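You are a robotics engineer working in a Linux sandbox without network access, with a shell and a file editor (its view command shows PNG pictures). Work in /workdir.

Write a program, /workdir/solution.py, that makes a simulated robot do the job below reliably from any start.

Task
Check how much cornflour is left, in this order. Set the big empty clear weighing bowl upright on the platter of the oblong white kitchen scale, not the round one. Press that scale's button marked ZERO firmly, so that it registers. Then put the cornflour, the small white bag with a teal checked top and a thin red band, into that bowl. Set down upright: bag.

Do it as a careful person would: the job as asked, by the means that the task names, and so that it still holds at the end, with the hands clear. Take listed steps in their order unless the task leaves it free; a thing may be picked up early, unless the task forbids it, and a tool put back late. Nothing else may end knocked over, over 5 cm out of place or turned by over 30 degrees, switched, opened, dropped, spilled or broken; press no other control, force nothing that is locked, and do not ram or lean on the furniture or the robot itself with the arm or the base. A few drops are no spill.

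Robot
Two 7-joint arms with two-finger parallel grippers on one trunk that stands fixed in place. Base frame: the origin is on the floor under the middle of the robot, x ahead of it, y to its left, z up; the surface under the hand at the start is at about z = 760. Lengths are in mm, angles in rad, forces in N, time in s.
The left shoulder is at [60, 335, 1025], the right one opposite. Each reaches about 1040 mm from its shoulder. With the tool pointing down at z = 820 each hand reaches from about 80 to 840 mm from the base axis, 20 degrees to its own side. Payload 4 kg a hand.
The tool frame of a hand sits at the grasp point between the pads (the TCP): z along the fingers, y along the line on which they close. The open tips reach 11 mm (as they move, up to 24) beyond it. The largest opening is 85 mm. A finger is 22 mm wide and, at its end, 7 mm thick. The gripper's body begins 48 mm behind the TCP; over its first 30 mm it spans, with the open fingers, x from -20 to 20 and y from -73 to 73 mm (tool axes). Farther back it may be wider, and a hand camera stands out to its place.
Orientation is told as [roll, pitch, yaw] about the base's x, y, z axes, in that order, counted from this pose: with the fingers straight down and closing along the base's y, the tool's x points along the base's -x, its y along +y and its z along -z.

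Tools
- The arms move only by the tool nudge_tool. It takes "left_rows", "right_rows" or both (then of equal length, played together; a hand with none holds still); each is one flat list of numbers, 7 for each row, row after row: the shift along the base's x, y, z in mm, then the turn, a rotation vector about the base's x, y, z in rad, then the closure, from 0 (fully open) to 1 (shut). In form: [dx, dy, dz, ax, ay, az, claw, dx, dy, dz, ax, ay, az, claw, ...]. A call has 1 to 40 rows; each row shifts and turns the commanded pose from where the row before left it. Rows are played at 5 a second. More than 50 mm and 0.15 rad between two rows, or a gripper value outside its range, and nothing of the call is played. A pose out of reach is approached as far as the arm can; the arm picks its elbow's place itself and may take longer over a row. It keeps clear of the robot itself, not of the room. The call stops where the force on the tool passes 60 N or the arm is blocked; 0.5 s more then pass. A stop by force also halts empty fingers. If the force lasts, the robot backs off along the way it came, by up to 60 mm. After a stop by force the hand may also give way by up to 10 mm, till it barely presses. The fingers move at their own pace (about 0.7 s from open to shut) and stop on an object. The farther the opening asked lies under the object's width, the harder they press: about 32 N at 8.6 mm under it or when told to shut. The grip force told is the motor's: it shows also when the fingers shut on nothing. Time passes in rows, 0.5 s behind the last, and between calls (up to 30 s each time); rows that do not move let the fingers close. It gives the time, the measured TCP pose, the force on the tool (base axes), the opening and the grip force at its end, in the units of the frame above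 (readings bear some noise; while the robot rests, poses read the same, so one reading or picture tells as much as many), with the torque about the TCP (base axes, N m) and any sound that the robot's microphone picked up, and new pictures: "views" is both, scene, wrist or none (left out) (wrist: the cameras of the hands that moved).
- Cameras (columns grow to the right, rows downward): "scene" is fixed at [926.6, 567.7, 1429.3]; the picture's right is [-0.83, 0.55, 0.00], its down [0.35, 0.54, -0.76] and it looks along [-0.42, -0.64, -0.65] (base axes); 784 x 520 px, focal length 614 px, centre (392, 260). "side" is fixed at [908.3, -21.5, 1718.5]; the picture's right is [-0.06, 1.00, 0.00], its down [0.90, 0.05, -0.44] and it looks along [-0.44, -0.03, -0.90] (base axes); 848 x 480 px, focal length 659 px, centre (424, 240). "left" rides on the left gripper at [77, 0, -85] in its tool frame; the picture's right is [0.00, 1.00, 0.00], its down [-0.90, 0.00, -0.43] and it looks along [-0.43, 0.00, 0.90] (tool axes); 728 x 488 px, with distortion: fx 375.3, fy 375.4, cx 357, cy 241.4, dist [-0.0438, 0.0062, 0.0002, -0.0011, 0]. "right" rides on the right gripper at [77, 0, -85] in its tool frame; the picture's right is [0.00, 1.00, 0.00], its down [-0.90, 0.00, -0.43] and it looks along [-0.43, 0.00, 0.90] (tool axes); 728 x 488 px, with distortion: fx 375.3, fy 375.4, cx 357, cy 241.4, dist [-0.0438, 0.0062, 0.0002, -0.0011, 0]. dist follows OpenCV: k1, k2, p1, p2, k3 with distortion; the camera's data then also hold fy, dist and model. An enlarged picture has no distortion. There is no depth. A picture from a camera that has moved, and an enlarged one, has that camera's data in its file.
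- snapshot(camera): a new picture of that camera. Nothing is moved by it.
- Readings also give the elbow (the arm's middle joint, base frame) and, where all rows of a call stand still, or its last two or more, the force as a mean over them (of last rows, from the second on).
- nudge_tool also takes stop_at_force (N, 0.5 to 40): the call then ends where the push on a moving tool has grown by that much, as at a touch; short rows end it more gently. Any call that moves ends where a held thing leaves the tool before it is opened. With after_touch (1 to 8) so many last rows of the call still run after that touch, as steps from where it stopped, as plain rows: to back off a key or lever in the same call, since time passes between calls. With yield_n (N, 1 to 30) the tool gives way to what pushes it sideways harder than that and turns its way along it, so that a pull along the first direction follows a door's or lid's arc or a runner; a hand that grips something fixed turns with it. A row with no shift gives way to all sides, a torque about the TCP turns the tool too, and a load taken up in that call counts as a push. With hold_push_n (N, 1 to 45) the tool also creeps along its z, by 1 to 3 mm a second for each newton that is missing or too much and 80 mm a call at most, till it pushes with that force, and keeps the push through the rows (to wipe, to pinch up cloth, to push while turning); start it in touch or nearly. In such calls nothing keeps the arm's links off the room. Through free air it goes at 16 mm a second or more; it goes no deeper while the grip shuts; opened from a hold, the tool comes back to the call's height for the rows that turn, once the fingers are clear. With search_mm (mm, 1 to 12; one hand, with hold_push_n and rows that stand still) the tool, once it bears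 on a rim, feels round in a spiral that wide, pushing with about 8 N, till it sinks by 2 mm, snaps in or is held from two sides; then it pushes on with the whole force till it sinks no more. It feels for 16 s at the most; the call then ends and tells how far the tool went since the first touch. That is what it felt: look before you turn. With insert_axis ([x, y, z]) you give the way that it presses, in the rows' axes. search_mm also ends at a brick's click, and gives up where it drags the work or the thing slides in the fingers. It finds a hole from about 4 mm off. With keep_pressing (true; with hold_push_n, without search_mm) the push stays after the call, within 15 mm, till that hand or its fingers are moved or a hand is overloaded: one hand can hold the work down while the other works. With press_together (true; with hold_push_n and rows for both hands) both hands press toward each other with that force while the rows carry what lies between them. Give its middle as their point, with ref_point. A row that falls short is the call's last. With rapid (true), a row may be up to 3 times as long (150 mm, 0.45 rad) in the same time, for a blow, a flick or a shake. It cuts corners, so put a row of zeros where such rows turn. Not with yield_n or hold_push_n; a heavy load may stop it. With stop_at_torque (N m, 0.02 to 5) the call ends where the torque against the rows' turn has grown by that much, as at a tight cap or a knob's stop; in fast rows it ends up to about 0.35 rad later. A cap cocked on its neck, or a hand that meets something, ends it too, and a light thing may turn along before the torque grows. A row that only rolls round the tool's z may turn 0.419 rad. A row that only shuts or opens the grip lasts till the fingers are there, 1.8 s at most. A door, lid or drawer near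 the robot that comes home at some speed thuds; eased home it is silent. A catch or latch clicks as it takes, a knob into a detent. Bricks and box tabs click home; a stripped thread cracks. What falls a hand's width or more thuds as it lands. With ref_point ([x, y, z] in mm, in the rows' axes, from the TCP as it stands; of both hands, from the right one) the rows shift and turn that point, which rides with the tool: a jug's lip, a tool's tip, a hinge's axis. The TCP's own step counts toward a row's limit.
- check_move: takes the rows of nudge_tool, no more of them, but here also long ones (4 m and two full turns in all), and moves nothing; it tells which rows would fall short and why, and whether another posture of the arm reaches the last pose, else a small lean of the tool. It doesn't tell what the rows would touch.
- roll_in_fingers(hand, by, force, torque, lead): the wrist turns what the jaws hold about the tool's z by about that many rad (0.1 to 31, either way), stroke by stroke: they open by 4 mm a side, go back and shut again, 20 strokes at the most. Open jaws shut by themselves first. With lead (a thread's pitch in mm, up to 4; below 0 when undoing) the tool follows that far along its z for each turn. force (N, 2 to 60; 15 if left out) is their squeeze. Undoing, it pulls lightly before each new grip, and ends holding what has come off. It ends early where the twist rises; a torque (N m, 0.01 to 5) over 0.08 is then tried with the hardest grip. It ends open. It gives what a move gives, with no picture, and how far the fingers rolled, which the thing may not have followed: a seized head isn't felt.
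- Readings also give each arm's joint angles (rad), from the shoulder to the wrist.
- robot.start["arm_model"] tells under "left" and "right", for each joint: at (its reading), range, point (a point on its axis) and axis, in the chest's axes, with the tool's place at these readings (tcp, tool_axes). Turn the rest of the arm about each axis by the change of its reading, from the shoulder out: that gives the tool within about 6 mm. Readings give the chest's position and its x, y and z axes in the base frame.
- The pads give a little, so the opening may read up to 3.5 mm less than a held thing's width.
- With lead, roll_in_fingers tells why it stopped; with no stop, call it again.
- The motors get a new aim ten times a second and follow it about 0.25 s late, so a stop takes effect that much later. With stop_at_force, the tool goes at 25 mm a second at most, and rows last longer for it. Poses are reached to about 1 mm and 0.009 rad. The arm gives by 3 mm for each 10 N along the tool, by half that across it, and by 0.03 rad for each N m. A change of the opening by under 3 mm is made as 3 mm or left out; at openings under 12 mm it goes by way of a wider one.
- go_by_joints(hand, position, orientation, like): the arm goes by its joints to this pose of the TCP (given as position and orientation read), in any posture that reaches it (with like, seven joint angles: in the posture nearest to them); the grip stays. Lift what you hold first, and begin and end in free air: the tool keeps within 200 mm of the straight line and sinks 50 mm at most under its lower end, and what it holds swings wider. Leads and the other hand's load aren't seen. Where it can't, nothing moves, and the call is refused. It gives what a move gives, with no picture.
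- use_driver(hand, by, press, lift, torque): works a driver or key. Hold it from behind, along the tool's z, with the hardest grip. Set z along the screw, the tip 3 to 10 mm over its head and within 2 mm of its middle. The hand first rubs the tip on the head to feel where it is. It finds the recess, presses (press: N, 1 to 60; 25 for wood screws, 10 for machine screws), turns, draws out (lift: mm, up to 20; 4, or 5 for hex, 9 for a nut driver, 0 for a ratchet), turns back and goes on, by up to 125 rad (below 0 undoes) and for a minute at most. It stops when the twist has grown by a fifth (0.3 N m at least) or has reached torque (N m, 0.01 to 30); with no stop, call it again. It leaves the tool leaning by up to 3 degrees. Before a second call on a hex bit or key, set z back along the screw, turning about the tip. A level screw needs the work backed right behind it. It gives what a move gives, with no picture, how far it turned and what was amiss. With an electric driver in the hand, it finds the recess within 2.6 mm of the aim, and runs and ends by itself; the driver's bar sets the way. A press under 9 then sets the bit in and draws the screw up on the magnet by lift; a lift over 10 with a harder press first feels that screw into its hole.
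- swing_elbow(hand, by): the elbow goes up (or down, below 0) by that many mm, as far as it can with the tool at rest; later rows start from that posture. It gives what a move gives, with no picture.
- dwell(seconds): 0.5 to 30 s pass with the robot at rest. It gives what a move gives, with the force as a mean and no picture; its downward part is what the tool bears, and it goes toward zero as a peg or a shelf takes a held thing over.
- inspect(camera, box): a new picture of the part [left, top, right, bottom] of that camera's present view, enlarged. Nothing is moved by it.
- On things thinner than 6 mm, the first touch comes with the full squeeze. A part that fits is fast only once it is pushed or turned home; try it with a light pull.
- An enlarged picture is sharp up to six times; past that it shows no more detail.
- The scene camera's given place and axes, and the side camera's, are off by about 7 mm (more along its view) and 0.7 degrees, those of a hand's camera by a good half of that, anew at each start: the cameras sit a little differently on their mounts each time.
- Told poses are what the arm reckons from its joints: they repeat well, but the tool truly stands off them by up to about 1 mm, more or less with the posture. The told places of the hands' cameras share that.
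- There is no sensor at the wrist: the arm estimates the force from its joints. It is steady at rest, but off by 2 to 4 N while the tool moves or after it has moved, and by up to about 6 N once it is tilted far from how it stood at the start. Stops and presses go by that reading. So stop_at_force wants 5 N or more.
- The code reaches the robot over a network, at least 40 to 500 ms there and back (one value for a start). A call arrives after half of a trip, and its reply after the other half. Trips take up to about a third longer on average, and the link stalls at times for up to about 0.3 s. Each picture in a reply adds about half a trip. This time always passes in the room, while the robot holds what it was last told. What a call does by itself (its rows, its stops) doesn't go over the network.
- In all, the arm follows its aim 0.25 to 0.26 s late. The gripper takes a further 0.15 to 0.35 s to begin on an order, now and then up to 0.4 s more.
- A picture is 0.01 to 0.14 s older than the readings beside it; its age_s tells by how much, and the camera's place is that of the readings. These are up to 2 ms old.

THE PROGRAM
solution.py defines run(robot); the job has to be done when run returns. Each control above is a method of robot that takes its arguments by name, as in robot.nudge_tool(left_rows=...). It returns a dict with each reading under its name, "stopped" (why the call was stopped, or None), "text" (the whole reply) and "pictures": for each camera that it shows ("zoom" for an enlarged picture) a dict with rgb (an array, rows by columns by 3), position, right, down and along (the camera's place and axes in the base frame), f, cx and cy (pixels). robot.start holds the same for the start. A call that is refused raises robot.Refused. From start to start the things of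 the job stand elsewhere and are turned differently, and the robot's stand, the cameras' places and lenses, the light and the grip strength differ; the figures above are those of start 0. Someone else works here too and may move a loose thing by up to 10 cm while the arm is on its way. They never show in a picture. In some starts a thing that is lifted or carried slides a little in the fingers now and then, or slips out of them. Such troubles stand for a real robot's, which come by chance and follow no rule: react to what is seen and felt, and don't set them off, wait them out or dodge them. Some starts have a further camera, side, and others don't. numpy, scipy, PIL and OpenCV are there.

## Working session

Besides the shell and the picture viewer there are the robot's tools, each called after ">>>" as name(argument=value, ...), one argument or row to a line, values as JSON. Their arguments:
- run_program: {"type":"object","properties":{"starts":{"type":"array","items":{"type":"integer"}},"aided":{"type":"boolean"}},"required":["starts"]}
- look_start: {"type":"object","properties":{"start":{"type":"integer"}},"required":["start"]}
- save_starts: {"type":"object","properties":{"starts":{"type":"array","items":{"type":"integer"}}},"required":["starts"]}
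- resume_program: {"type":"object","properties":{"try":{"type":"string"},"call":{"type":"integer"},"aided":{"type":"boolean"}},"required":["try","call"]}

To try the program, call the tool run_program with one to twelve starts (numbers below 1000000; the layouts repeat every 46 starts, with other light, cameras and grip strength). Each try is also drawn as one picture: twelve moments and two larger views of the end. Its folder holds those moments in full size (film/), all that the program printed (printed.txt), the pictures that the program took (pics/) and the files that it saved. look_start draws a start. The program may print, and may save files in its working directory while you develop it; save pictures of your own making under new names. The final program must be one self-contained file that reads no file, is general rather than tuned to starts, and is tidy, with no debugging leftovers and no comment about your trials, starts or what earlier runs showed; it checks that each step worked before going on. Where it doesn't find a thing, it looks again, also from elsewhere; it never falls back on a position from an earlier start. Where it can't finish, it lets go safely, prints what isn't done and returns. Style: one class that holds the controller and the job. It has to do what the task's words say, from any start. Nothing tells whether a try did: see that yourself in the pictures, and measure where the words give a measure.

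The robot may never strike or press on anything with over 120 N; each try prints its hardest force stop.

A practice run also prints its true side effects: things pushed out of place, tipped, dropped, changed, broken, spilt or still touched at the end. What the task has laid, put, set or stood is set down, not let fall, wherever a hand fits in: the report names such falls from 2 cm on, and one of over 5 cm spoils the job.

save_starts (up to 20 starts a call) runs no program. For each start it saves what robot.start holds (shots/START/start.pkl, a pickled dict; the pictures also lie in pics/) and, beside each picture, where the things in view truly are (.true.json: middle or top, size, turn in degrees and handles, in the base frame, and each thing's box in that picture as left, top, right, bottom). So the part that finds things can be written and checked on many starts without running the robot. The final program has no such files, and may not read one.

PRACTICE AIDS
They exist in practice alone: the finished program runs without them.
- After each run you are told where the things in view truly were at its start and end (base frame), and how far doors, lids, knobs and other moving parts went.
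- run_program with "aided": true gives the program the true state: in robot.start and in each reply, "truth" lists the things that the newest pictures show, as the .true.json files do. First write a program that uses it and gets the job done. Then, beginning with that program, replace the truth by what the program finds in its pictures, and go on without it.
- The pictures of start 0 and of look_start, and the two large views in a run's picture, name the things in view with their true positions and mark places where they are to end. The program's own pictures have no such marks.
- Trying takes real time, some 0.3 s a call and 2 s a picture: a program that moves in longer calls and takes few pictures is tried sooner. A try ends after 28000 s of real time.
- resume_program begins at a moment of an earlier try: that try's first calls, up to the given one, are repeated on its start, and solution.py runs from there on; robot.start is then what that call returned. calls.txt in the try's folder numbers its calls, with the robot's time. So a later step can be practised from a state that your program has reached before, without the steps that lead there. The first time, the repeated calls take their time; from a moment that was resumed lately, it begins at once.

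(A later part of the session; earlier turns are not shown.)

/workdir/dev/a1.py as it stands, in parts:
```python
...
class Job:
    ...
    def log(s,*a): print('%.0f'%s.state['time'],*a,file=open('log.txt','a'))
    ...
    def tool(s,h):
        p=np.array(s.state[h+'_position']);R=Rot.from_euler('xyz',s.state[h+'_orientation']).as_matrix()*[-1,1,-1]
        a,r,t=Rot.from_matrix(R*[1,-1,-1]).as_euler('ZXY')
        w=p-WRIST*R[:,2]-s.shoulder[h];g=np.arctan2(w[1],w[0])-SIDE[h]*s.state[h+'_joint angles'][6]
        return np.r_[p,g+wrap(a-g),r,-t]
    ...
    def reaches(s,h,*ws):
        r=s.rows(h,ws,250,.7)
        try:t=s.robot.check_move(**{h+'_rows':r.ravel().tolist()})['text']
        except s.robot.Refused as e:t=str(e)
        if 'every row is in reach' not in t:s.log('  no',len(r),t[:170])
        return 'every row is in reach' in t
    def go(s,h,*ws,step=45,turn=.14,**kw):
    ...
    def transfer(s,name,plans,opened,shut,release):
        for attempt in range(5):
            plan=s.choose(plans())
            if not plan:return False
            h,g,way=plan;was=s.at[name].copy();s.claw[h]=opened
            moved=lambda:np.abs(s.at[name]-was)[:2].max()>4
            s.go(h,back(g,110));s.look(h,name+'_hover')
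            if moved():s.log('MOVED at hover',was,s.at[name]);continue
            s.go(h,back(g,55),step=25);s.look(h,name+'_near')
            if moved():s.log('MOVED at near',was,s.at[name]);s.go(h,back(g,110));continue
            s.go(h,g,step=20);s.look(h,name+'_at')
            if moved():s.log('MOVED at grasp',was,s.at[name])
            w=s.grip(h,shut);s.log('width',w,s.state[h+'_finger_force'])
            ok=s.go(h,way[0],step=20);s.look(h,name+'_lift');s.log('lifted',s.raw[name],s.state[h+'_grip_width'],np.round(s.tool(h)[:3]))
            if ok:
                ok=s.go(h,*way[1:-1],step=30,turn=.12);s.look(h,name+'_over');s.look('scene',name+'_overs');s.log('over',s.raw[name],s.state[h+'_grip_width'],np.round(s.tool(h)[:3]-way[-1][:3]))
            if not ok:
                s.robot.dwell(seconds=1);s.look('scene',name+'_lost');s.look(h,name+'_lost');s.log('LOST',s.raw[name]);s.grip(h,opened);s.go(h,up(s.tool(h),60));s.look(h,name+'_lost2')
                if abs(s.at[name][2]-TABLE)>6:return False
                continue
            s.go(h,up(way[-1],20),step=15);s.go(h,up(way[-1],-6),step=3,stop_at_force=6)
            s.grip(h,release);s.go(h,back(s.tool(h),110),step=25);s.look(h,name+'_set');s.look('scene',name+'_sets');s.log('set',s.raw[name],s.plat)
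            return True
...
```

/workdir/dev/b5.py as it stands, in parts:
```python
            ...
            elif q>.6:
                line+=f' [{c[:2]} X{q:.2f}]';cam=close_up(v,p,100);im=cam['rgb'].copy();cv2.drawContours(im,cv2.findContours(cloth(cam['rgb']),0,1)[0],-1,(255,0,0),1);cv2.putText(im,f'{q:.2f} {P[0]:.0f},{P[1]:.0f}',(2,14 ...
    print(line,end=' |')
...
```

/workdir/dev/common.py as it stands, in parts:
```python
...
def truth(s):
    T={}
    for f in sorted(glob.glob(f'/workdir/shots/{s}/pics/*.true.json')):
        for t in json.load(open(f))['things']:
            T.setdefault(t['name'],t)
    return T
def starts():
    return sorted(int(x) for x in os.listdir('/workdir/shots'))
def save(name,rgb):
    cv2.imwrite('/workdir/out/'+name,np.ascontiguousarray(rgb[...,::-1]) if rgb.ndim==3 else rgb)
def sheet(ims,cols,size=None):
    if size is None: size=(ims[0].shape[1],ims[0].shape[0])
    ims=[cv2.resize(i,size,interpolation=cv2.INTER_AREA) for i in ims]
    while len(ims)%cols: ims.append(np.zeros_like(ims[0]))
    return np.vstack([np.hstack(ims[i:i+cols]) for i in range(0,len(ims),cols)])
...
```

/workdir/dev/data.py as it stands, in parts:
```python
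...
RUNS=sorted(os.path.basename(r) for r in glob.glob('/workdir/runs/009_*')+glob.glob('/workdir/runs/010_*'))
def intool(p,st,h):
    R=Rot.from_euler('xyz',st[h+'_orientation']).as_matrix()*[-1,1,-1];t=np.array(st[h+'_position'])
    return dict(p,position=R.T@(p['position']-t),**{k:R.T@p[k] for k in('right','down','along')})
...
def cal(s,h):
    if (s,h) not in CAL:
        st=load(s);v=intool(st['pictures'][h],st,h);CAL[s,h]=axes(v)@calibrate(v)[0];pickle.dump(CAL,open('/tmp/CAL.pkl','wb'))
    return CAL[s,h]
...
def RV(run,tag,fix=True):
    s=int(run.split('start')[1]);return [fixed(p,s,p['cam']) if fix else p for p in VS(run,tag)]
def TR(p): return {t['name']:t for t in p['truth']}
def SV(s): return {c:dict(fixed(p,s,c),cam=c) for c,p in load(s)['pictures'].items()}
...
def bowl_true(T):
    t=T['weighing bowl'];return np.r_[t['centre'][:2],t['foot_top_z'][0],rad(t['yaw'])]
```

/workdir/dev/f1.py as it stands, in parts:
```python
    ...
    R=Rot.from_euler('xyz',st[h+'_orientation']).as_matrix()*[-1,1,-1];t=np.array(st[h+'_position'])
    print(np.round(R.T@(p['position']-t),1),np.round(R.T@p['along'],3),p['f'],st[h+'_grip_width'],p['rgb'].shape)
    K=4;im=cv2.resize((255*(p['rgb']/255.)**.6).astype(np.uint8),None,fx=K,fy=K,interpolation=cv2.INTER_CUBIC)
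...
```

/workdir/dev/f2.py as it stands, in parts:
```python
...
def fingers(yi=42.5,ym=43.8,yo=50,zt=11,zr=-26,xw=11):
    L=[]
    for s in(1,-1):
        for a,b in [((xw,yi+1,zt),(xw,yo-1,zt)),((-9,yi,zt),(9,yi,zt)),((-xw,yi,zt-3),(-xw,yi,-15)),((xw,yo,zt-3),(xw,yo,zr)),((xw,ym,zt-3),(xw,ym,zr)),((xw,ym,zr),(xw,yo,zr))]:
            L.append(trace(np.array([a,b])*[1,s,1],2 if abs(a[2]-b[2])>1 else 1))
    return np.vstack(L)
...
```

```bash
cd /workdir/dev; cat > main.py <<'E'
"""Weighs the cornflour: bowl onto the oblong scale, press ZERO, bag upright into the bowl.

Lengths are in mm and angles in rad, in the base frame.
A hand's pose is [x, y, z, heading, roll, pitch]: heading is where its camera side faces,
and with a positive pitch the fingers point that way too.
A thing's place is [x, y, z, yaw], z being the level that it stands on.
A model is an array of (point, direction) pairs in the thing's own frame.
"""
import itertools

import cv2
import numpy as np
from scipy import fft
from scipy.spatial.transform import Rotation

rad = np.radians
norm = np.linalg.norm

SIDE = {'left': 1, 'right': -1}
TABLE = 760.0
PLATTER = TABLE + 40
CRUISE = TABLE + 230
WRIST = 309.5
CAMERA_AT = np.array([77.0, 0.0, -85.0])
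CAMERA_ALONG = np.array([-0.431, 0.0, 0.902])
FINGERTIP = np.array([-9.0, 0.0, 24.0])
HAND_HULL = np.array([(x * sx, y * sy, z) for sx in (1, -1) for sy in (1, -1) for x, y, z in (
    (11, 35, 20), (20, 60, -20), (20, 73, -55), (56, 25, -80), (40, 40, -130))] + [(96, 0, -100)])
WORK_AREA = np.array([[150.0, -750.0], [1050.0, 750.0]])
LOOKOUTS = [(500, 250), (700, -250), (800, 300), (450, -100), (550, 550), (450, -450)]

ZERO_KEY = np.array([96.0, 41.0, 29.0])
BOWL_HEIGHT = 65.0
BOWL_FLOOR = 4.0
BOWL_WALLS = [(123.0, rad(32)), (90.0, rad(24.5))]
BAG_NECK = np.array([0.0, 3.0, 70.0])
BAG_TWIST = rad(-8)
# Closure of the fingers on the way in, holding, and letting go.
CLOSURES = {'bowl': (0.45, 1.0, 0.6), 'bag': (0.0, 0.87, 0.1)}
# Match that counts anywhere, and match that confirms an expected place.
MATCHES = {'scale': (0.38, 0.22), 'bowl': (0.37, 0.22), 'bag': (0.76, 0.65)}


# ---------------------------------------------------------------- geometry

def wrap(angle, period=2 * np.pi):
    return (angle + period / 2) % period - period / 2


def bearing(vector):
    return np.arctan2(vector[1], vector[0])


def turned(vector, angle):
    return Rotation.from_rotvec([0, 0, angle]).apply(np.array(vector, float))


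def gap(a, b):
    return norm(a[:2] - b[:2])


def pose(point, heading, roll=0.0, pitch=0.0):
    return np.r_[point, heading, roll, pitch].astype(float)


def frame(p):
    return Rotation.from_euler('ZXY', [p[3], p[4], -p[5]]).as_matrix() * [1, -1, -1]


def back(p, distance):
    return np.r_[p[:3] - distance * frame(p)[:, 2], p[3:]]


def up(p, height):
    return p + [0, 0, height, 0, 0, 0]


def raised(p):
    return back(p, max(0.0, CRUISE - p[2]) / max(0.5, -frame(p)[2, 2]))


def moved_along(p, place, point, turn):
    """The pose p, after the thing at place has gone to point and turned."""
    return pose(point[:3] + turned(p[:3] - place[:3], turn), p[3] + turn, *p[4:])


def carry_path(grasp, place, target, turn, level):
    """Straight up to level, then across to above the target, turning on the way."""
    return [moved_along(grasp, place, np.r_[place[:2] + share * (target[:2] - place[:2]), level],
                        turn * min(1.0, 1.2 * share)) for share in np.linspace(0, 1, 7)]


def placed(places, model):
    places = np.atleast_2d(places)
    turn = Rotation.from_euler('z', -places[:, 3:]).as_matrix()
    return model[:, 0] @ turn + places[:, None, :3], model[:, 1] @ turn


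# ---------------------------------------------------------------- shapes

def trace(corners, step):
    """Points and tangents along a line."""
    corners = np.array(corners, float)
    run = np.r_[0, np.cumsum(norm(np.diff(corners, axis=0), axis=1))]
    marks = np.linspace(0, run[-1], round(run[-1] / step) + 1)
    points = np.column_stack([np.interp(marks, run, column) for column in corners.T])
    steps = np.diff(points, axis=0)
    return np.stack([points[:-1] + steps / 2, steps / norm(steps, axis=1)[:, None]], 1)


def loop(corners, z, step):
    return trace([(x, y, z) for x, y in [*corners, corners[0]]], step)


def oval(a, b, power=2.0):
    angle = np.linspace(0, 2 * np.pi, 120, endpoint=False)
    way = np.c_[np.cos(angle), np.sin(angle)]
    return way * [a, b] / (np.abs(way) ** power).sum(1, keepdims=True) ** (1 / power)


def pad_edges():
    """Edges of the open fingers, in the tool frame."""
    edges = [((9.2, 43.5, 11), (9.2, 48.3, 11), 0.6), ((-8, 42.5, 11), (8, 42.5, 11), 1.2),
             ((-10.3, 42.5, 8), (-10.3, 42.5, -24), 2), ((11, 49.3, 8), (11, 49.3, -25.8), 2),
             ((11, 44.3, 8), (11, 44.3, -25.8), 2), ((11, 44.3, -25.8), (11, 49.3, -25.8), 0.6)]
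    return np.vstack([trace(np.array([a, b]) * [1, side, 1], step)
                      for side in (1, -1) for a, b, step in edges])


def scale_outline():
    """Platter, panel, display, both keys and housing; x runs from the platter to the panel."""
    axis = np.array([0, -2.9])
    key = np.array([(82.2, 33.7), (110.4, 33.7), (105.5, 55.4), (87, 55.4)])
    display = np.array([(86.5, -19.8), (105.5, -19.8), (105.5, 19.8), (86.5, 19.8)])
    flank = np.array([(123, 2), (121, 37), (115, 62), (108, 73), (96, 77), (-25, 72), (-45, 64),
                      (-56, 50), (-60, 17)])
    return np.vstack([
        loop(oval(55.7, 55.7), 39, 3), loop(oval(20.7, 63, 2.8) + axis + [96, 0], 29, 3),
        loop(display + axis, 29, 2), loop(key + axis, 29, 2), loop(key * [1, -1] + axis, 29, 2),
        loop(np.vstack([flank, flank[::-1] * [1, -1]]) + [0, -1.7], 20, 6)])


def bowl_outline():
    """Rim and foot ring; x runs along the bowl."""
    return np.vstack([loop(oval(123.2, 90.2, 2.9), 64, 4), loop(oval(53, 53), 2, 5)])


def bag_top():
    """The checked top as patches, each with its outward area; x runs from the tall corner on."""
    seam = [(-50, 21, 123), (-24, 18, 112), (-5, 8, 102), (17, 9, 102), (46, 4, 100)]
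    front = [(-44, 0, 90), (-20, -8, 80), (2, -10, 70), (21, -20, 77), (46, -11, 74)]
    rear = [(-43, 22, 92), (-19, 27, 83), (2, 14, 73), (22, 10, 74), (40, 4, 74)]
    rings = [front + rear[::-1] + front[:1], seam + seam[::-1] + seam[:1]]
    marks = np.linspace(0, 10, 41)
    low, high = [np.column_stack([np.interp(marks, range(11), column) for column in zip(*ring)])
                 for ring in rings]
    net = np.linspace(low, high, 7)
    a, b, c, d = net[:-1, :-1], net[:-1, 1:], net[1:, 1:], net[1:, :-1]
    return np.stack([(a + b + c + d) / 4, np.cross(b - d, c - a) / 2], 2).reshape(-1, 2, 3)


PADS = pad_edges()
OUTLINES = {'scale': (scale_outline(), rad(np.arange(0, 360, 5))),
            'bowl': (bowl_outline(), rad(np.arange(0, 180, 6)))}
BAG = bag_top()


# ---------------------------------------------------------------- pictures

def camera_axes(view):
    return np.array([view['right'], view['down'], view['along']])


def pixels(view, points):
    local = np.float32(points - view['position']) @ np.float32(camera_axes(view).T)
    depth = np.maximum(local[..., 2], 1)
    x, y = local[..., 0] / depth, local[..., 1] / depth
    if view.get('dist') is not None:
        k1, k2, p1, p2, k3 = map(float, view['dist'])
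        r2 = np.minimum(x * x + y * y, 4)
        k = 1 + r2 * (k1 + r2 * (k2 + r2 * k3))
        x, y = (x * k + 2 * p1 * x * y + p2 * (r2 + 2 * x * x),
                y * k + 2 * p2 * x * y + p1 * (r2 + 2 * y * y))
    return (np.float32(view['cx'] - 0.5 + view['f'] * x),
            np.float32(view['cy'] - 0.5 + view.get('fy', view['f']) * y))


def on_level(view, pixel, z):
    """Where the ray through a pixel comes down to the height z."""
    lens = np.array([[view['f'], 0, view['cx']], [0, view.get('fy', view['f']), view['cy']], [0, 0, 1]])
    x, y = cv2.undistortPoints(np.array([[pixel]], float) + 0.5, lens, view.get('dist'))[0, 0]
    ray = np.array([x, y, 1]) @ camera_axes(view)
    return view['position'] + ray * (z - view['position'][2]) / min(ray[2], -1e-3)


def sample(image, where):
    return cv2.remap(image, *where, cv2.INTER_LINEAR)


def blur(image, sigma):
    return cv2.GaussianBlur(np.float32(image), (0, 0), sigma)


def morph(mask, operation, size):
    return cv2.morphologyEx(mask, operation, cv2.getStructuringElement(cv2.MORPH_ELLIPSE, (size, size)))


def climb(score, start, spread, count=200):
    """Maximises a score over batches of trials by the cross-entropy method."""
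    random = np.random.default_rng(0)
    best = mean = np.array(start, float)
    cover = np.diag(np.square(spread, dtype=float))
    for _ in range(6):
        trials = np.vstack([best, random.multivariate_normal(mean, cover, count)])
        scores = score(trials)
        top = trials[np.argsort(-scores)[:count // 10]]
        cover = 0.75 * np.cov(top.T) + 0.15 * (top - mean).T @ (top - mean) / len(top) + 0.1 * cover
        best, mean = top[0], top.mean(0)
    return best, scores.max()


def shade(view):
    return np.log(np.float32(view['rgb']).mean(2) + 25)


def edge_field(gray, faint=0.012):
    """Edge directions as doubled angles, so that light and dark sides count alike."""
    gray = blur(gray, 0.8)
    gx, gy = cv2.Scharr(gray, -1, 1, 0) / 32, cv2.Scharr(gray, -1, 0, 1) / 32
    return np.dstack([gx * gx - gy * gy, 2 * gx * gy]) / (gx * gx + gy * gy + faint ** 2)[..., None]


def edge_match(view, field, points, tangents):
    u, v = pixels(view, points)
    du, dv = np.subtract(pixels(view, points + tangents), (u, v))
    edge = sample(field, (u, v))
    return ((edge[..., 0] * (dv * dv - du * du) - edge[..., 1] * 2 * du * dv)
            / (du * du + dv * dv + 1e-6)).mean(1)


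def mount_error(view, tcp, axes):
    """How far a hand's camera is off its told place, in its own axes, judged by the open fingers."""
    field = edge_field(shade(view), 0.03)
    points, tangents = tcp + PADS[:, 0] @ axes.T, PADS[:, 1] @ axes.T

    def scorer(sigma):
        soft = blur(field, sigma)
        return lambda shifts: edge_match(view, soft, points - (shifts @ camera_axes(view))[:, None], tangents)

    shifts = np.mgrid[-14:14.1:1.4, -12:12.1:1.2, -20:20.1:2].reshape(3, -1).T
    return climb(scorer(1.2), shifts[scorer(3)(shifts).argmax()], [1.2] * 3)


def scan_outline(name, views, area, z, count, cell=3.0):
    """The likeliest places of an outline in an area, by correlation on the planes of its lines."""
    model, yaws = OUTLINES[name]
    origin, end = area + np.array([[-1], [1]]) * (np.abs(model[:, 0, :2]).max() + 20)
    columns, rows = [fft.next_fast_len(int(n)) for n in (end - origin) / cell]
    fine = origin + (np.dstack(np.mgrid[:2 * rows, :2 * columns][::-1]) - 0.5) * cell / 2
    heights = np.unique(model[:, 0, 2])

    def spectrum(view, height):
        gray = shade(view)
        u, v = pixels(view, np.dstack([fine, np.full(fine.shape[:2], z + height)]))
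        inside = (u > 3) & (u < gray.shape[1] - 4) & (v > 3) & (v < gray.shape[0] - 4)
        field = blur(edge_field(sample(gray, (u, v))) * inside[..., None], 1.2)
        field = cv2.resize(field, (columns, rows), interpolation=cv2.INTER_AREA)
        return fft.fft2(field[..., 0] + 1j * field[..., 1])

    spectra = [np.array([spectrum(view, height) for height in heights]) for view in views]
    best, best_yaw = np.zeros((rows, columns)), np.zeros((rows, columns))
    for yaw in yaws:
        (points,), (tangents,) = placed([0, 0, 0, yaw], model)
        stencil = np.zeros((len(heights), rows, columns), np.complex64)
        column, row = np.round(points[:, :2].T / cell).astype(int)
        np.add.at(stencil, (np.searchsorted(heights, model[:, 0, 2]), row, column),
                  -(tangents[:, 0] + 1j * tangents[:, 1]) ** 2)
        stencil = fft.fft2(stencil).conj()
        total = 0
        for view, seen in zip(views, spectra):
            match = np.maximum(fft.ifft2((seen * stencil).sum(0)).real, 0) ** 2
            slack = 2 * round(view['doubt'] / cell) + 1
            total = total + morph(match, cv2.MORPH_DILATE, slack) + 0.1 * match
        best_yaw[total > best] = yaw
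        best = np.maximum(best, total)
    spots = origin + np.dstack(np.mgrid[:rows, :columns][::-1]) * cell
    best[((spots < area[0]) | (spots > area[1])).any(2)] = -1
    found = []
    for _ in range(count):
        peak = np.unravel_index(best.argmax(), best.shape)
        found.append(np.r_[spots[peak], z, best_yaw[peak]])
        best[norm(spots - spots[peak], axis=2) < 40] = -1
    return found


def fit_outline(name, view, near, reach=130):
    """Best place of an outline within reach of near, and how well it matches."""
    model = OUTLINES[name][0]
    field = edge_field(shade(view))
    coarse, fine = [blur(field, sigma) for sigma in (3.5, 1.6)]
    fits = []
    for guess in scan_outline(name, [view], near[:2] + [[-reach], [reach]], near[2], 3):
        guess, _ = climb(lambda p: edge_match(view, coarse, *placed(p, model)), guess, [4, 4, 0, 0.04])
        fits.append(climb(lambda p: edge_match(view, fine, *placed(p, model)), guess, [1, 1, 0, 0.01]))
    return max(fits, key=lambda fit: fit[1])


def tealness(rgb, white):
    """How strongly each pixel has the hue of the bag's checks; dark pixels have none."""
    soft = blur(rgb, 0.8)
    gray, light = soft.mean(2), np.log(soft + 12)
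    tint = light - light.mean(2, keepdims=True)
    red, green, blue = (tint - np.median(tint[gray >= np.percentile(gray, 60)], 0)).transpose(2, 0, 1)
    return (green - red - 1.5 * np.abs(blue - green - 0.3 * (green - red))) * (gray > 0.3 * white)


def close_up(view, point, reach=100, cell=1.25):
    """A view aimed at a point, with masks of the pale teal checks and of what nothing dark hides."""
    ray = point - view['position']
    along = ray / norm(ray)
    right = np.cross(view['down'], along)
    right /= norm(right)
    down = np.cross(along, right)
    marks = np.arange(-reach + cell / 2, reach, cell)
    rgb = sample(view['rgb'], pixels(view, point + marks[:, None] * right + marks[:, None, None] * down))
    white, gray = np.percentile(view['rgb'].mean(2), 90), rgb.mean(2)
    teal = tealness(rgb, white)
    _, parts = cv2.connectedComponents(morph(np.uint8(teal > 0.024), cv2.MORPH_OPEN, 4))
    checks = np.zeros(teal.shape, np.uint8)
    for label in np.setdiff1d(parts[teal > 0.09], 0):
        part = parts == label
        if np.median(gray[part]) > 0.42 * white and np.percentile(teal[part], 80) < 0.26:
            checks[part] = 1
    return dict(position=view['position'], right=right, down=down, along=along, f=norm(ray) / cell,
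                cx=reach / cell, cy=reach / cell, checks=blur(morph(checks, cv2.MORPH_CLOSE, 15), 1.5),
                clear=blur(np.where(gray > 0.3 * white, 1, 0.3), 1.5))


def teal_spots(view, z):
    """Where teal patches of about the bag's size would be, if they are at the height z."""
    teal = tealness(view['rgb'], np.percentile(view['rgb'].mean(2), 90))
    _, _, stats, middles = cv2.connectedComponentsWithStats(morph(np.uint8(teal > 0.08), cv2.MORPH_CLOSE, 15))
    for area, middle in zip(stats[1:, cv2.CC_STAT_AREA], middles[1:]):
        point = on_level(view, middle, z)
        size = area * ((point - view['position']) @ view['along'] / view['f']) ** 2
        if 60 < size < 6000 and (WORK_AREA[0] < point[:2]).all() and (point[:2] < WORK_AREA[1]).all():
            yield point


def top_match(shot, points, areas):
    """Overlap of the model's checked top with the checks in a close-up, from 0 to 1."""
    ray = shot['position'] - points
    shown = np.maximum((ray * areas).sum(-1), 0) * shot['f'] ** 2 / (ray * ray).sum(-1) ** 1.5
    where, seen = pixels(shot, points), shot['checks'].sum()
    both = np.minimum((shown * sample(shot['checks'], where)).sum(1), seen)
    return 2 * both / ((shown * sample(shot['clear'], where)).sum(1) + seen)


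def fit_bag(view, z, near=None, reach=170):
    """Places of the bag that a view suggests, with their matches, the best first."""
    middle = BAG[:, 0].mean(0)
    fits, done = [], []
    for spot in teal_spots(view, z + middle[2]):
        if (near is not None and gap(spot, near) > reach) or any(gap(spot, other) < 30 for other in done):
            continue
        done.append(spot)
        shot = close_up(view, spot)
        if shot['checks'].sum() < 200:
            continue
        centre = on_level(shot, np.argwhere(shot['checks'] > 0.5).mean(0)[::-1], z + middle[2])

        def score(places):
            return top_match(shot, *placed(places, BAG))

        trials = np.array([[*(centre - turned(middle, yaw))[:2] + (dx, dy), z, yaw]
                           for yaw in rad(np.arange(0, 360, 10)) for dx in (-7, 0, 7) for dy in (-7, 0, 7)])
        scores = score(trials)
        first = trials[scores.argmax()]
        flipped = trials[np.where(np.cos(trials[:, 3] - first[3]) < 0, scores, -1).argmax()]
        fits.append(max((climb(score, trial, [5, 5, 0, 0.15], 100) for trial in (first, flipped)),
                        key=lambda fit: fit[1]))
    return sorted(fits, key=lambda fit: -fit[1])


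# ---------------------------------------------------------------- the robot and its job

class Weighing:
    """Drives both arms through the job. A step that cannot be done raises RuntimeError."""

    def __init__(self, robot):
        self.robot = robot
        self.state = robot.start
        self.claw = dict.fromkeys(SIDE, 0.0)
        self.fixed = [camera for camera in robot.start['pictures'] if camera not in SIDE]
        self.offset = {}
        self.at = {}
        self.first_views = [self.corrected(*item) for item in robot.start['pictures'].items()]

    # ---- moving

    def reading(self, hand):
        turn = Rotation.from_euler('xyz', self.state[hand + '_orientation'])
        return np.array(self.state[hand + '_position']), turn.as_matrix() * [-1, 1, -1]

    def tool(self, hand):
        """The hand's pose, with its heading counted as far round as the last joint has turned."""
        tcp, axes = self.reading(hand)
        heading, roll, lean = Rotation.from_matrix(axes * [1, -1, -1]).as_euler('ZXY')
        p = pose(tcp, heading, roll, -lean)
        wound = bearing(self.wrist(hand, p)) - SIDE[hand] * self.state[hand + '_joint angles'][6]
        p[3] = wound + wrap(heading - wound)
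        return p

    @staticmethod
    def shoulder(hand):
        return np.array([60.0, 335.0 * SIDE[hand], 1025.0])

    def wrist(self, hand, p):
        return back(p, WRIST)[:3] - self.shoulder(hand)

    def unwound(self, hand, p):
        """The same pose with the last joint least turned."""
        outward = bearing(self.wrist(hand, p))
        return pose(p[:3], outward + wrap(p[3] - outward), *p[4:])

    def strain(self, hand, *poses):
        """How near the worst of these poses comes to the arm's limits; infinite beyond them."""
        worst = 0.0
        for p in poses:
            wrist = self.wrist(hand, p)
            span, twist = norm(wrist), abs(p[3] - bearing(wrist))
            if not 270 < span < 728 or norm(wrist[:2]) < 150 or twist > 2.9:
                return np.inf
            worst = max(worst, (max(0, span - 660) / 45) ** 2 + (max(0, 380 - span) / 70) ** 2
                        + (max(0, twist - 1.8) / 0.7) ** 2)
        return worst

    def rows(self, hand, poses, step, turn):
        rows = []
        for a, b in zip([self.tool(hand), *poses], poses):
            count = np.ceil(max(norm(b[:3] - a[:3]) / step, np.abs(b[3:] - a[3:]).sum() / turn, 1))
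            stages = np.linspace(a, b, int(count) + 1)
            for p, q in zip(stages, stages[1:]):
                spin = Rotation.from_matrix(frame(q) @ frame(p).T).as_rotvec()
                rows.append([*(q[:3] - p[:3]), *spin, self.claw[hand]])
        return np.array(rows)

    def reaches(self, hand, *poses):
        rows = self.rows(hand, poses, 250, 0.7)
        try:
            reply = self.robot.check_move(**{hand + '_rows': rows.ravel().tolist()})
        except self.robot.Refused:
            return False
        return 'every row is in reach' in reply['text']

    def move(self, hand, *poses, step=45, turn=0.14, **options):
        """Goes straight from pose to pose, and tells whether the hand arrived."""
        rows = self.rows(hand, poses, step, turn)
        for first in range(0, len(rows), 40):
            self.state = self.robot.nudge_tool(
                **{hand + '_rows': rows[first:first + 40].ravel().tolist()}, **options)
            if self.state['stopped']:
                return False
        miss = np.abs(self.tool(hand) - poses[-1])
        return miss[:3].max() < 5 and miss[3:].max() < 0.05

    def grip(self, hand, closure):
        self.claw[hand] = closure
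        self.state = self.robot.nudge_tool(**{hand + '_rows': [0, 0, 0, 0, 0, 0, closure] * 2})

    def rest(self, hand):
        return self.unwound(hand, pose([330, SIDE[hand] * 590, 1060], SIDE[hand] * 0.7))

    def park(self, hand):
        here = self.tool(hand)
        if norm(here[:3] - self.rest(hand)[:3]) > 30:
            self.move(hand, raised(here), self.rest(hand))

    def route(self, hand, goal, *onward):
        """A way to goal above everything on the table, from which the arm can go on, or None."""
        self.park('left' if hand == 'right' else 'right')
        here = self.tool(hand)
        if norm(here[:3] - goal[:3]) < 30 and np.abs(here[3:] - goal[3:]).max() < 0.3:
            ways = [[goal]]
        else:
            ways = [[raised(here), *via, raised(goal), goal] for via in ([], [self.rest(hand)])]
        return next((way for way in ways if self.reaches(hand, *way, *onward)), None)

    # ---- seeing

    def corrected(self, camera, view):
        """The view with its camera's place put right, as far as that is known."""
        if camera in SIDE and camera not in self.offset and self.state[camera + '_grip_width'] > 84:
            shift, match = mount_error(view, *self.reading(camera))
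            if match > 0.55:
                self.offset[camera] = shift
        if camera not in self.offset:
            return dict(view, doubt=6 if camera in SIDE else 15)
        return dict(view, position=view['position'] + self.offset[camera] @ camera_axes(view), doubt=5)

    def picture(self, camera):
        return self.corrected(camera, self.robot.snapshot(camera=camera)['pictures'][camera])

    def align_fixed_cameras(self):
        """Shifts the fixed cameras so that they show the scale where a hand's camera measured it."""
        for camera, view in zip(self.robot.start['pictures'], self.first_views):
            if camera in self.fixed:
                place, match = fit_outline('scale', view, self.at['scale'], reach=50)
                if match > MATCHES['scale'][0]:
                    self.offset[camera] = camera_axes(view) @ (self.at['scale'] - place)[:3]

    def look_at(self, point, distance=320):
        """Brings the camera of the handier hand above a point, and returns that hand."""
        options = []
        for hand, pitch, swing in itertools.product(SIDE, rad([25, 45, 60, 5]), rad([0, 40, -40])):
            p = pose([0, 0, 0], bearing(point - self.shoulder(hand)) + swing, 0, pitch)
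            p[:3] = point - frame(p) @ (CAMERA_AT + distance * CAMERA_ALONG + [-30, 0, 0])
            p = self.unwound(hand, p)
            cost = self.strain(hand, p) + 2 * abs(pitch - rad(25)) + abs(swing) + gap(p, self.tool(hand)) / 1000
            options.append((cost, hand, p))
        for cost, hand, p in sorted(options, key=lambda option: option[0])[:6]:
            way = np.isfinite(cost) and self.route(hand, p)
            if way:
                self.claw[hand] = 0.0
                self.move(hand, *way)
                return hand
        return None

    def sight(self, name, hand, near=None, others=False):
        """Measures a thing near where it is expected; the fixed cameras may help the hand's."""
        near = self.at[name] if near is None else near
        sure, likely = MATCHES[name]
        for camera in [hand] + [camera for camera in self.fixed if others and camera in self.offset]:
            view = self.picture(camera)
            fits = fit_bag(view, near[2], near) if name == 'bag' else [fit_outline(name, view, near)]
            for place, match in fits[:1]:
                if match > sure or (match > likely and name in self.at and gap(place, self.at[name]) < 8):
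                    self.at[name] = place
                    return True
        return False

    def surveys(self):
        """Ever new pictures of the table: as things are, with the arms aside, then from the hands."""
        if self.first_views:
            yield self.first_views
        for hand in SIDE:
            self.park(hand)
        yield [self.picture(camera) for camera in self.fixed]
        for x, y in LOOKOUTS:
            hand = self.look_at(np.array([x, y, TABLE]), distance=430)
            if hand:
                yield [self.picture(hand)]

    def find(self, name):
        """Searches the table for a thing and confirms it from close by."""
        self.at.pop(name, None)
        for views in self.surveys():
            if name == 'bag':
                fits = sorted((fit for view in views for fit in fit_bag(view, TABLE)), key=lambda fit: -fit[1])
                guesses = [place for place, match in fits if match > 0.5]
            else:
                guesses = scan_outline(name, views, WORK_AREA, TABLE, 2)
            for guess in guesses[:2]:
                hand = self.look_at(guess[:3] + [0, 0, 50])
                if hand and self.sight(name, hand, guess):
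                    return
        raise RuntimeError(f'the {name} is nowhere to be seen')

    # ---- planning

    def key_point(self):
        scale = self.at['scale']
        return scale[:3] + turned(ZERO_KEY, scale[3])

    def target(self, name):
        """Where the middle of a thing's base belongs."""
        if name == 'bowl':
            return np.r_[self.at['scale'][:2], PLATTER]
        return self.at['bowl'][:3] + [0, 0, BOWL_FLOOR]

    def bowl_plans(self):
        """Ways to pinch the bowl's wall and set the bowl down with a long side towards ZERO."""
        bowl, bag, target = self.at['bowl'], self.at['bag'], self.target('bowl')
        to_key = bearing(self.key_point() - target)
        passes_bag = norm(np.linspace(bowl[:2], target[:2], 20) - bag[:2], axis=1).min() < 215
        level = TABLE + 150 if passes_bag else PLATTER + 38
        for hand, wall, flip, pitch in itertools.product(SIDE, range(4), (1, -1), rad([0, 15, -15, 30, -30])):
            side, (radius, slope), long_side = bowl[3] + wall * np.pi / 2, BOWL_WALLS[wall % 2], wall % 2
            point = bowl[:3] + turned([radius - 16 * np.sin(slope), 0, BOWL_HEIGHT - 16 * np.cos(slope)], side)
            grasp = self.unwound(hand, pose(point, side - flip * np.pi / 2, -flip * slope, pitch))
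            hull = np.vstack([p[:3] + HAND_HULL @ frame(p).T for p in (grasp, back(grasp, 40))])
            room = norm(hull[hull[:, 2] < TABLE + 135, :2] - bag[:2], axis=1).min() - 55
            ends = [to_key] if long_side else [to_key + np.pi / 2, to_key - np.pi / 2]
            for end, laps in itertools.product(ends, (0, 1, -1)):
                turn = wrap(end - side) + laps * 2 * np.pi
                if room > 5 and abs(turn) < 4:
                    path = carry_path(grasp, bowl, target, turn, level)
                    cost = self.strain(hand, back(grasp, 110), grasp, *path, back(path[-1], 90))
                    cost += 2 * abs(pitch) + abs(turn) / 2 + 3 * (1 - long_side) + max(0, 45 - room) / 15
                    yield cost, hand, grasp, turn, level

    def bag_plans(self):
        """Ways to pinch the bag under its checked top and stand it in the bowl, best lengthwise."""
        bag, bowl, target = self.at['bag'], self.at['bowl'], self.target('bag')
        level = bowl[2] + BOWL_HEIGHT + 25
        neck, axis = bag[:3] + turned(BAG_NECK, bag[3]), bag[3] + BAG_TWIST
        top = placed(bag, BAG)[0][0] - neck
        skews = rad([0, 10, -10, 20, -20, 30, -30, 38, -38, 45, -45])
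        for hand, end, skew, pitch in itertools.product(SIDE, (0, np.pi), skews, rad([0, 15, 25, 35, 42, 48, -15, -25])):
            grasp = pose(neck, axis + end + skew, 0, pitch)
            local = top @ frame(grasp)
            shallower = max(0.0, -local[np.abs(local[:, 0]) < 26, 2].min() - 39)
            grasp = back(grasp, shallower)
            grasp[:3] -= frame(grasp)[:, 1] * shallower * np.sin(pitch) * np.tan(skew)
            grasp = self.unwound(hand, grasp)
            cost = self.strain(hand, grasp, back(grasp, 110))
            cost += 2 * abs(pitch) + (skew / 0.2) ** 2 + (pitch < 0) + shallower / 20
            if np.isfinite(cost):
                endings = []
                for heading in rad(np.arange(-180, 180, 12)):
                    last = self.unwound(hand, moved_along(grasp, bag, target, heading - grasp[3]))
                    turn = last[3] - grasp[3]
                    endings.append((self.strain(hand, last, up(last, 85)) + abs(np.sin(heading - bowl[3]))
                                    + 0.3 * abs(turn), turn))
                extra, turn = min(endings)
                path = carry_path(grasp, bag, target, turn, level)
                yield cost + extra + 0.2 * self.strain(hand, *path), hand, grasp, turn, level

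    def take_aim(self, name):
        """Picks the easiest plan that the arm can follow, and brings the hand above its grasp."""
        plans = self.bowl_plans() if name == 'bowl' else self.bag_plans()
        plans = [(cost + 0.1 * abs(grasp[3] - self.tool(hand)[3]), hand, grasp, turn, level)
                 for cost, hand, grasp, turn, level in plans if np.isfinite(cost)]
        for _, hand, grasp, turn, level in sorted(plans, key=lambda plan: plan[0])[:40]:
            path = carry_path(grasp, self.at[name], self.target(name), turn, level)
            way = self.route(hand, back(grasp, 110), grasp, *path)
            if way:
                self.claw[hand] = CLOSURES[name][0]
                if self.move(hand, *way):
                    return hand, grasp, turn, level
        raise RuntimeError(f'no arm can carry the {name} to its place')

    # ---- handling

    def holds(self, name, hand):
        if name == 'bowl':
            return 1.2 < self.state[hand + '_grip_width'] < 9
        return self.state[hand + '_finger_force'] > 3 and self.state[hand + '_grip_width'] > 11.5

    def close_in(self, name, hand, grasp):
        """Goes down to the grasp by sight. Returns the grasp reached, or None if the thing has gone."""
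        for distance in (110, 45, 0):
            if distance < 110 and not self.move(hand, back(grasp, distance), step=20):
                return None
            was = self.at[name]
            if not self.sight(name, hand):
                if distance == 0:
                    break
                del self.at[name]
                return None
            turn = wrap(self.at[name][3] - was[3], np.pi if name == 'bowl' else 2 * np.pi)
            if gap(self.at[name], was) > 12 or abs(turn) > 0.2:
                return None
            if distance == 0:
                self.at[name] = was
            else:
                grasp = moved_along(grasp, was, self.at[name], turn)
        return grasp

    def withdraw(self, hand):
        self.move(hand, back(self.tool(hand), 110), step=25)

    def set_down(self, name, hand, last):
        """Lowers what the hand holds until it stands, lets go and draws back."""
        self.move(hand, up(last, 32), step=15)
        self.move(hand, up(last, -5 if name == 'bowl' else -1), step=4, stop_at_force=6)
        self.grip(hand, CLOSURES[name][2])
        self.withdraw(hand)

    def transfer(self, name):
        """One try at carrying a thing to its target. Tells with which hand it got there, if it did."""
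        hand, planned, turn, level = self.take_aim(name)
        grasp = self.close_in(name, hand, planned)
        if grasp is None:
            self.move(hand, back(planned, 110), step=25)
            return None
        place, turn = self.at.pop(name), turn + planned[3] - grasp[3]
        self.grip(hand, CLOSURES[name][1])
        path = carry_path(grasp, place, self.target(name), turn, level)
        arrived = (self.holds(name, hand) and self.move(hand, path[0], step=20)
                   and self.holds(name, hand) and self.move(hand, *path[1:], step=30, turn=0.12))
        if arrived and self.holds(name, hand):
            self.sight('scale' if name == 'bowl' else 'bowl', hand, others=True)
            last = moved_along(grasp, place, self.target(name), turn)
            arrived = self.move(hand, pose(np.r_[last[:2], path[-1][2]], *last[3:]), step=20)
        if not self.holds(name, hand):
            self.grip(hand, CLOSURES[name][0])
            self.withdraw(hand)
        elif arrived:
            self.set_down(name, hand, last)
            return hand
        else:
            nearest = np.argmin([gap(p, self.tool(hand)) for p in path])
            self.move(hand, *path[nearest::-1], step=30, turn=0.12)
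            self.set_down(name, hand, grasp)
        return None

    def deliver(self, name, tolerance):
        """Carries a thing until it is seen standing on its target."""
        for _ in range(7):
            if name not in self.at:
                self.find(name)
            hand = self.transfer(name)
            if hand:
                expected = np.r_[self.target(name), 0]
                if not self.sight(name, hand, expected):
                    self.sight(name, self.look_at(expected[:3] + [0, 0, 50]) or hand, expected, others=True)
                if name in self.at and gap(self.at[name], self.target(name)) < tolerance:
                    return
        raise RuntimeError(f'the {name} did not come to stand in its place')

    def key_pose(self, hand):
        """The shut fingers on ZERO, leaning away from the bowl's rim."""
        key = self.key_point()
        p = pose(key, bearing(self.at['scale'][:3] - key), 0, rad(30))
        p[:3] -= frame(p) @ FINGERTIP
        return self.unwound(hand, p)

    def press_zero(self):
        """Presses ZERO, deeper each time, until it clicks."""
        hand = min(SIDE, key=lambda hand: gap(self.key_point(), self.shoulder(hand)))
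        for depth in (7, 8, 9, 11):
            key = self.key_pose(hand)
            way = self.route(hand, up(back(key, 130), 20), up(back(key, 50), 12), up(key, -depth))
            if not way:
                raise RuntimeError('the ZERO key is out of reach')
            self.claw[hand] = 0.0
            self.move(hand, *way)
            if not self.sight('scale', hand):
                self.find('scale')
                continue
            key = self.key_pose(hand)
            self.claw[hand] = 1.0
            clicked = False
            if self.move(hand, up(back(key, 130), 20), up(back(key, 50), 12), up(key, 12), step=20):
                self.move(hand, up(key, 3), step=5)
                self.move(hand, up(key, -depth), up(key, -depth), step=2.5)
                clicked = 'click' in str(self.state.get('heard'))
            self.move(hand, up(key, 14), up(back(key, 130), 20), step=25)
            if clicked:
                return
        raise RuntimeError('the ZERO key did not click')

    # ---- the job

    def prepare(self):
        self.find('scale')
        self.align_fixed_cameras()
        self.find('bag')
        self.find('bowl')
        self.first_views = None

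    def run(self):
        steps = [('find the scale, the bowl and the cornflour', self.prepare),
                 ('set the bowl on the platter', lambda: self.deliver('bowl', 14)),
                 ('press ZERO', self.press_zero),
                 ('stand the cornflour in the bowl', lambda: self.deliver('bag', 45))]
        try:
            while steps:
                steps[0][1]()
                del steps[0]
            print('Done: the cornflour stands in the bowl on the zeroed scale.')
        except (RuntimeError, self.robot.Refused) as trouble:
            print(f'Stopped, as {trouble}. Not done: ' + '; '.join(text for text, _ in steps) + '.')
        for hand in SIDE:
            self.park(hand)


def run(robot):
    Weighing(robot).run()
E
cat > dbg.py <<'E'


# ======== development logging ========
import functools as _ft, time as _time, pickle as _pk
_LOG=open('log.txt','a',buffering=1);_DEPTH=[0];_N=[0]
def _fmt(x):
    if isinstance(x,np.ndarray):
        x=x.astype(float).copy()
        if x.ndim==1 and len(x) in(4,6):x[3:]=np.degrees(x[3:])
        return str(np.round(x).astype(int).tolist()).replace(' ','') if x.size<8 else 'arr'
    if isinstance(x,(float,np.floating)):return '%.2f'%x
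    if isinstance(x,(list,tuple)):return '('+','.join(_fmt(y) for y in x[:4])+')'
    if isinstance(x,dict):return 'view'
    return str(x)
def _wrapm(name,quiet=None):
    f=getattr(Weighing,name)
    @_ft.wraps(f)
    def g(self,*a,**k):
        if quiet is None:print('%4.0f'%self.state['time'],' '*_DEPTH[0]+name,*map(_fmt,a),file=_LOG)
        _DEPTH[0]+=1
        try:r=f(self,*a,**k)
        finally:_DEPTH[0]-=1
        t=quiet(self,r,*a) if quiet else (None if r is None else '-> '+_fmt(r))
        if t:print('%4.0f'%self.state['time'],' '*_DEPTH[0]+name,t,file=_LOG)
        return r
    setattr(Weighing,name,g)
for _n in('find','transfer','press_zero','set_down','stand_up'):
    if hasattr(Weighing,_n):_wrapm(_n)
_wrapm('take_aim',lambda s,r,*a:_fmt(r))
_wrapm('look_at',lambda s,r,*a:_fmt(a)+' '+str(r))
_wrapm('close_in',lambda s,r,*a:None if r is not None else 'GONE')
_wrapm('sight',lambda s,r,*a:None if r else 'NOT SEEN '+a[0])
_wrapm('reaches',lambda s,r,*a:None if r else 'no '+a[0])
_wrapm('move',lambda s,r,*a:(('HEARD %s F %s '%(s.state['heard'],s.state[a[0]+'_contact_force'])) if s.state.get('heard') else '')+('' if r else 'SHORT %s %s %s'%(a[0],_fmt(s.tool(a[0])-a[-1]),str(s.state['stopped'])[:60])))
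_wrapm('grip',lambda s,r,*a:'%s %s w %s f %s'%(a[0],a[1],s.state[a[0]+'_grip_width'],s.state[a[0]+'_finger_force']))
def _wrapf(name,show):
    f=globals()[name]
    def g(*a,**k):
        t=_time.process_time();r=f(*a,**k);print('    ',' '*_DEPTH[0]+show(r,*a),'%.1fs'%(_time.process_time()-t),file=_LOG);return r
    globals()[name]=g
_wrapf('fit_outline',lambda r,*a:a[0]+' '+a[1].get('cam','')+' '+_fmt(r))
_wrapf('fit_bag',lambda r,*a:'bag '+a[0].get('cam','')+' '+_fmt(r[:2]))
_wrapf('mount_error',lambda r,*a:'mount '+_fmt(r))
_corr=Weighing.corrected
def _c(self,camera,view):
    v=dict(_corr(self,camera,view),cam='%s#%d'%(camera,_N[0]))
    _pk.dump(dict(v,rgb=cv2.imencode('.png',v['rgb'])[1]),open('v%03d_%s.pkl'%(_N[0],camera),'wb'));_N[0]+=1
    return v
Weighing.corrected=_c
E
cat > t5.py <<'E'
from data import *
import main as m, time
def bag_true(T):
    t=T['cornflour bag']
    return np.r_[t['centre'][:2],760,rad(t['yaw'])] if 'yaw' in t else np.r_[t['centre'][:2],804 if t['centre'][2]>850 else 760,np.nan]
for tag in('bag_hover','bag_near','bag_at','bag_set','bag_lift'):
    L=[]
    for r in RUNS:
        for p in RV(r,tag):
            if tag=='bag_lift' and r!='009_start30':continue
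            t=bag_true(TR(p));F=m.fit_bag(p,t[2],t+[20,20,0,0])
            L.append(f'{m.gap(F[0][0],t):.0f}/{np.degrees(m.wrap(F[0][0][3]-t[3])):.0f}/{F[0][1]*100:.0f}' if F else '-')
    print(tag,' '.join(L),flush=True)
for s in starts():
    V_=SV(s);t=bag_true(truth(s));line=f'{s}'
    for c,v in V_.items():
        for P,q in m.fit_bag(v,760):
            e=m.gap(P,t)
            if e<70:line+=f' {c[:2]}{q*100:.0f}'
            elif q>.5:line+=f' [{c[:2]}X{q*100:.0f} {e:.0f}]'
    print(line,end=' |')
E
python t5.py
```

```text
bag_hover - 2/-0/92 3/1/91 17/nan/76 3/0/88 1/-1/89 3/-0/91 2/0/84 3/-3/83 4/-2/85 3/2/91 2/-1/90 2/-1/80 1/0/86
bag_near 3/-1/84 2/-0/90 3/1/89 19/nan/74 4/0/88 1/-1/88 1/-1/90 3/-3/84 2/-1/81 4/-2/85 3/2/89 2/-2/87 1/-1/84 0/-0/86
bag_at - 2/1/87 10/nan/85 28/nan/72 6/-3/81 6/nan/79 1/-1/85 5/-4/79 7/-10/83 5/-0/85 3/-5/83 3/-2/82 1/nan/82 5/-2/81
bag_set 7/nan/85 30/nan/84 - 4/nan/84 6/nan/85 3/nan/85 24/nan/86 6/nan/78 1/nan/81 11/nan/87 4/nan/83 6/nan/83 5/nan/83
bag_lift 12/nan/66 44/nan/61
0 sc91 [scX81 765] le91 si91 |1 sc89 [scX73 793] si88 [siX85 769] [siX63 721] |2 sc88 le78 si83 [siX74 844] |3 sc90 [scX66 768] le91 [siX79 775] si65 |4 sc95 le89 si95 [siX82 845] |5 sc88 le83 le82 si92 [siX85 840] |6 sc89 ri91 le90 si78 |7 [scX60 890] [scX58 884] [siX52 804] |8 [scX65 892] |9 sc84 le91 [siX89 845] si87 |10 sc91 [scX80 861] [scX76 920] [siX88 836] si83 |11 sc94 [scX92 862] le76 si91 |12 [scX69 761] |13 sc91 [scX87 796] le81 le79 si92 [siX65 775] [siX62 775] |14 sc89 le90 si89 si89 [siX80 894] |15 sc94 ri92 le91 si92 [siX69 758] |16 sc93 si92 |17 sc90 si91 [siX78 938] |18 sc88 [scX87 747] le91 si92 |19 sc93 [scX88 776] [scX53 726] le85 si91 |20 sc88 le89 si85 [siX73 805] |21 [scX89 891] |22 sc89 si92 |23 sc90 le93 si90 |24 sc88 sc88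 le86 si85 [siX73 607] [siX67 678] |25 sc93 le88 si93 |26 sc91 le93 si76 |27 sc93 [scX69 774] le91 si89 |28 [scX70 866] |29 sc88 le88 si89 |30 sc90 [scX86 786] le86 si93 [siX75 830] |31 sc92 [scX54 895] le90 si95 |32 sc89 le89 si91 |33 sc94 le90 si90 |34 sc90 le73 si90 |35 [scX53 812] [scX51 811] [siX65 886] [siX59 871] |36 sc89 [scX68 859] [scX57 862] si91 |37 sc90 [scX89 1020] si87 |38 sc95 si91 [siX73 852] |39 sc78 [scX61 758] ri88 le93 si90 |40 sc94 si94 [siX68 688] |41 sc88 le86 si91 [siX77 818] |42 sc91 si91 |43 sc94 [scX84 664] le94 si88 |44 [siX82 917] [siX75 933] |45 [scX90 951] sc90 si89 |46 sc90 le92 si91 |47 sc91 le88 si90 [siX80 787] |53 [scX76 912] |54 |58 |62 sc88 [scX71 878] le62 si91 [siX60 844] |
```

```bash
cd /workdir/dev; sed -i 's/^WORK_AREA = .*/WORK_AREA = np.array([[100.0, -1000.0], [1100.0, 1000.0]])/' main.py; cat > t6.py <<'E'
from data import *
import main as m, time
def bag_true(T):
    t=T['cornflour bag']
    return np.r_[t['centre'][:2],760,rad(t['yaw'])]
ims=[];A=[]
for s in starts():
    V_=SV(s);t=bag_true(truth(s));line=f'{s}';A.append(np.r_[t[:2],bowl_true(truth(s))[:2]])
    for c,v in V_.items():
        for P,q in m.fit_bag(v,760):
            e=m.gap(P,t)
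            if e<70:line+=f' {c[:2]}{q*100:.0f}'
            elif q>.5:
                line+=f' [{c[:2]}X{q*100:.0f}]';cam=close_up(v,P[:3]+[0,0,90],100);sh=m.close_up(v,P[:3]+[0,0,90]);im=cam['rgb'].copy();cv2.drawContours(im,cv2.findContours(np.uint8(sh['checks']>.5),0,1)[0],-1,(255,0,0),1);cv2.putText(im,f'{q:.2f} {P[0]:.0f},{P[1]:.0f}',(2,14),0,.5,(255,255,0),1);ims.append((q,im))
    print(line,end=' |')
print(np.min(A,0),np.max(A,0),len(ims))
ims.sort(key=lambda a:-a[0]);save('a.png',sheet([i for q,i in ims[:48]] or [np.zeros((160,160,3),np.uint8)],12))
E
python t6.py | tail -c 300
```

```text
7] |42 sc91 si91 |43 sc94 [scX84] le94 si88 |44 sc89 si86 [siX82] [siX75] |45 [scX90] sc90 si89 |46 sc90 le92 si91 |47 sc91 le88 si90 [siX80] |53 sc91 [scX76] si94 [siX54] |54 sc88 si88 |58 sc93 le88 si89 |62 sc88 [scX71] le62 si91 [siX72] [siX60] |[ 229.  192.  254. -201.] [964. 907. 706. 532.] 67
```

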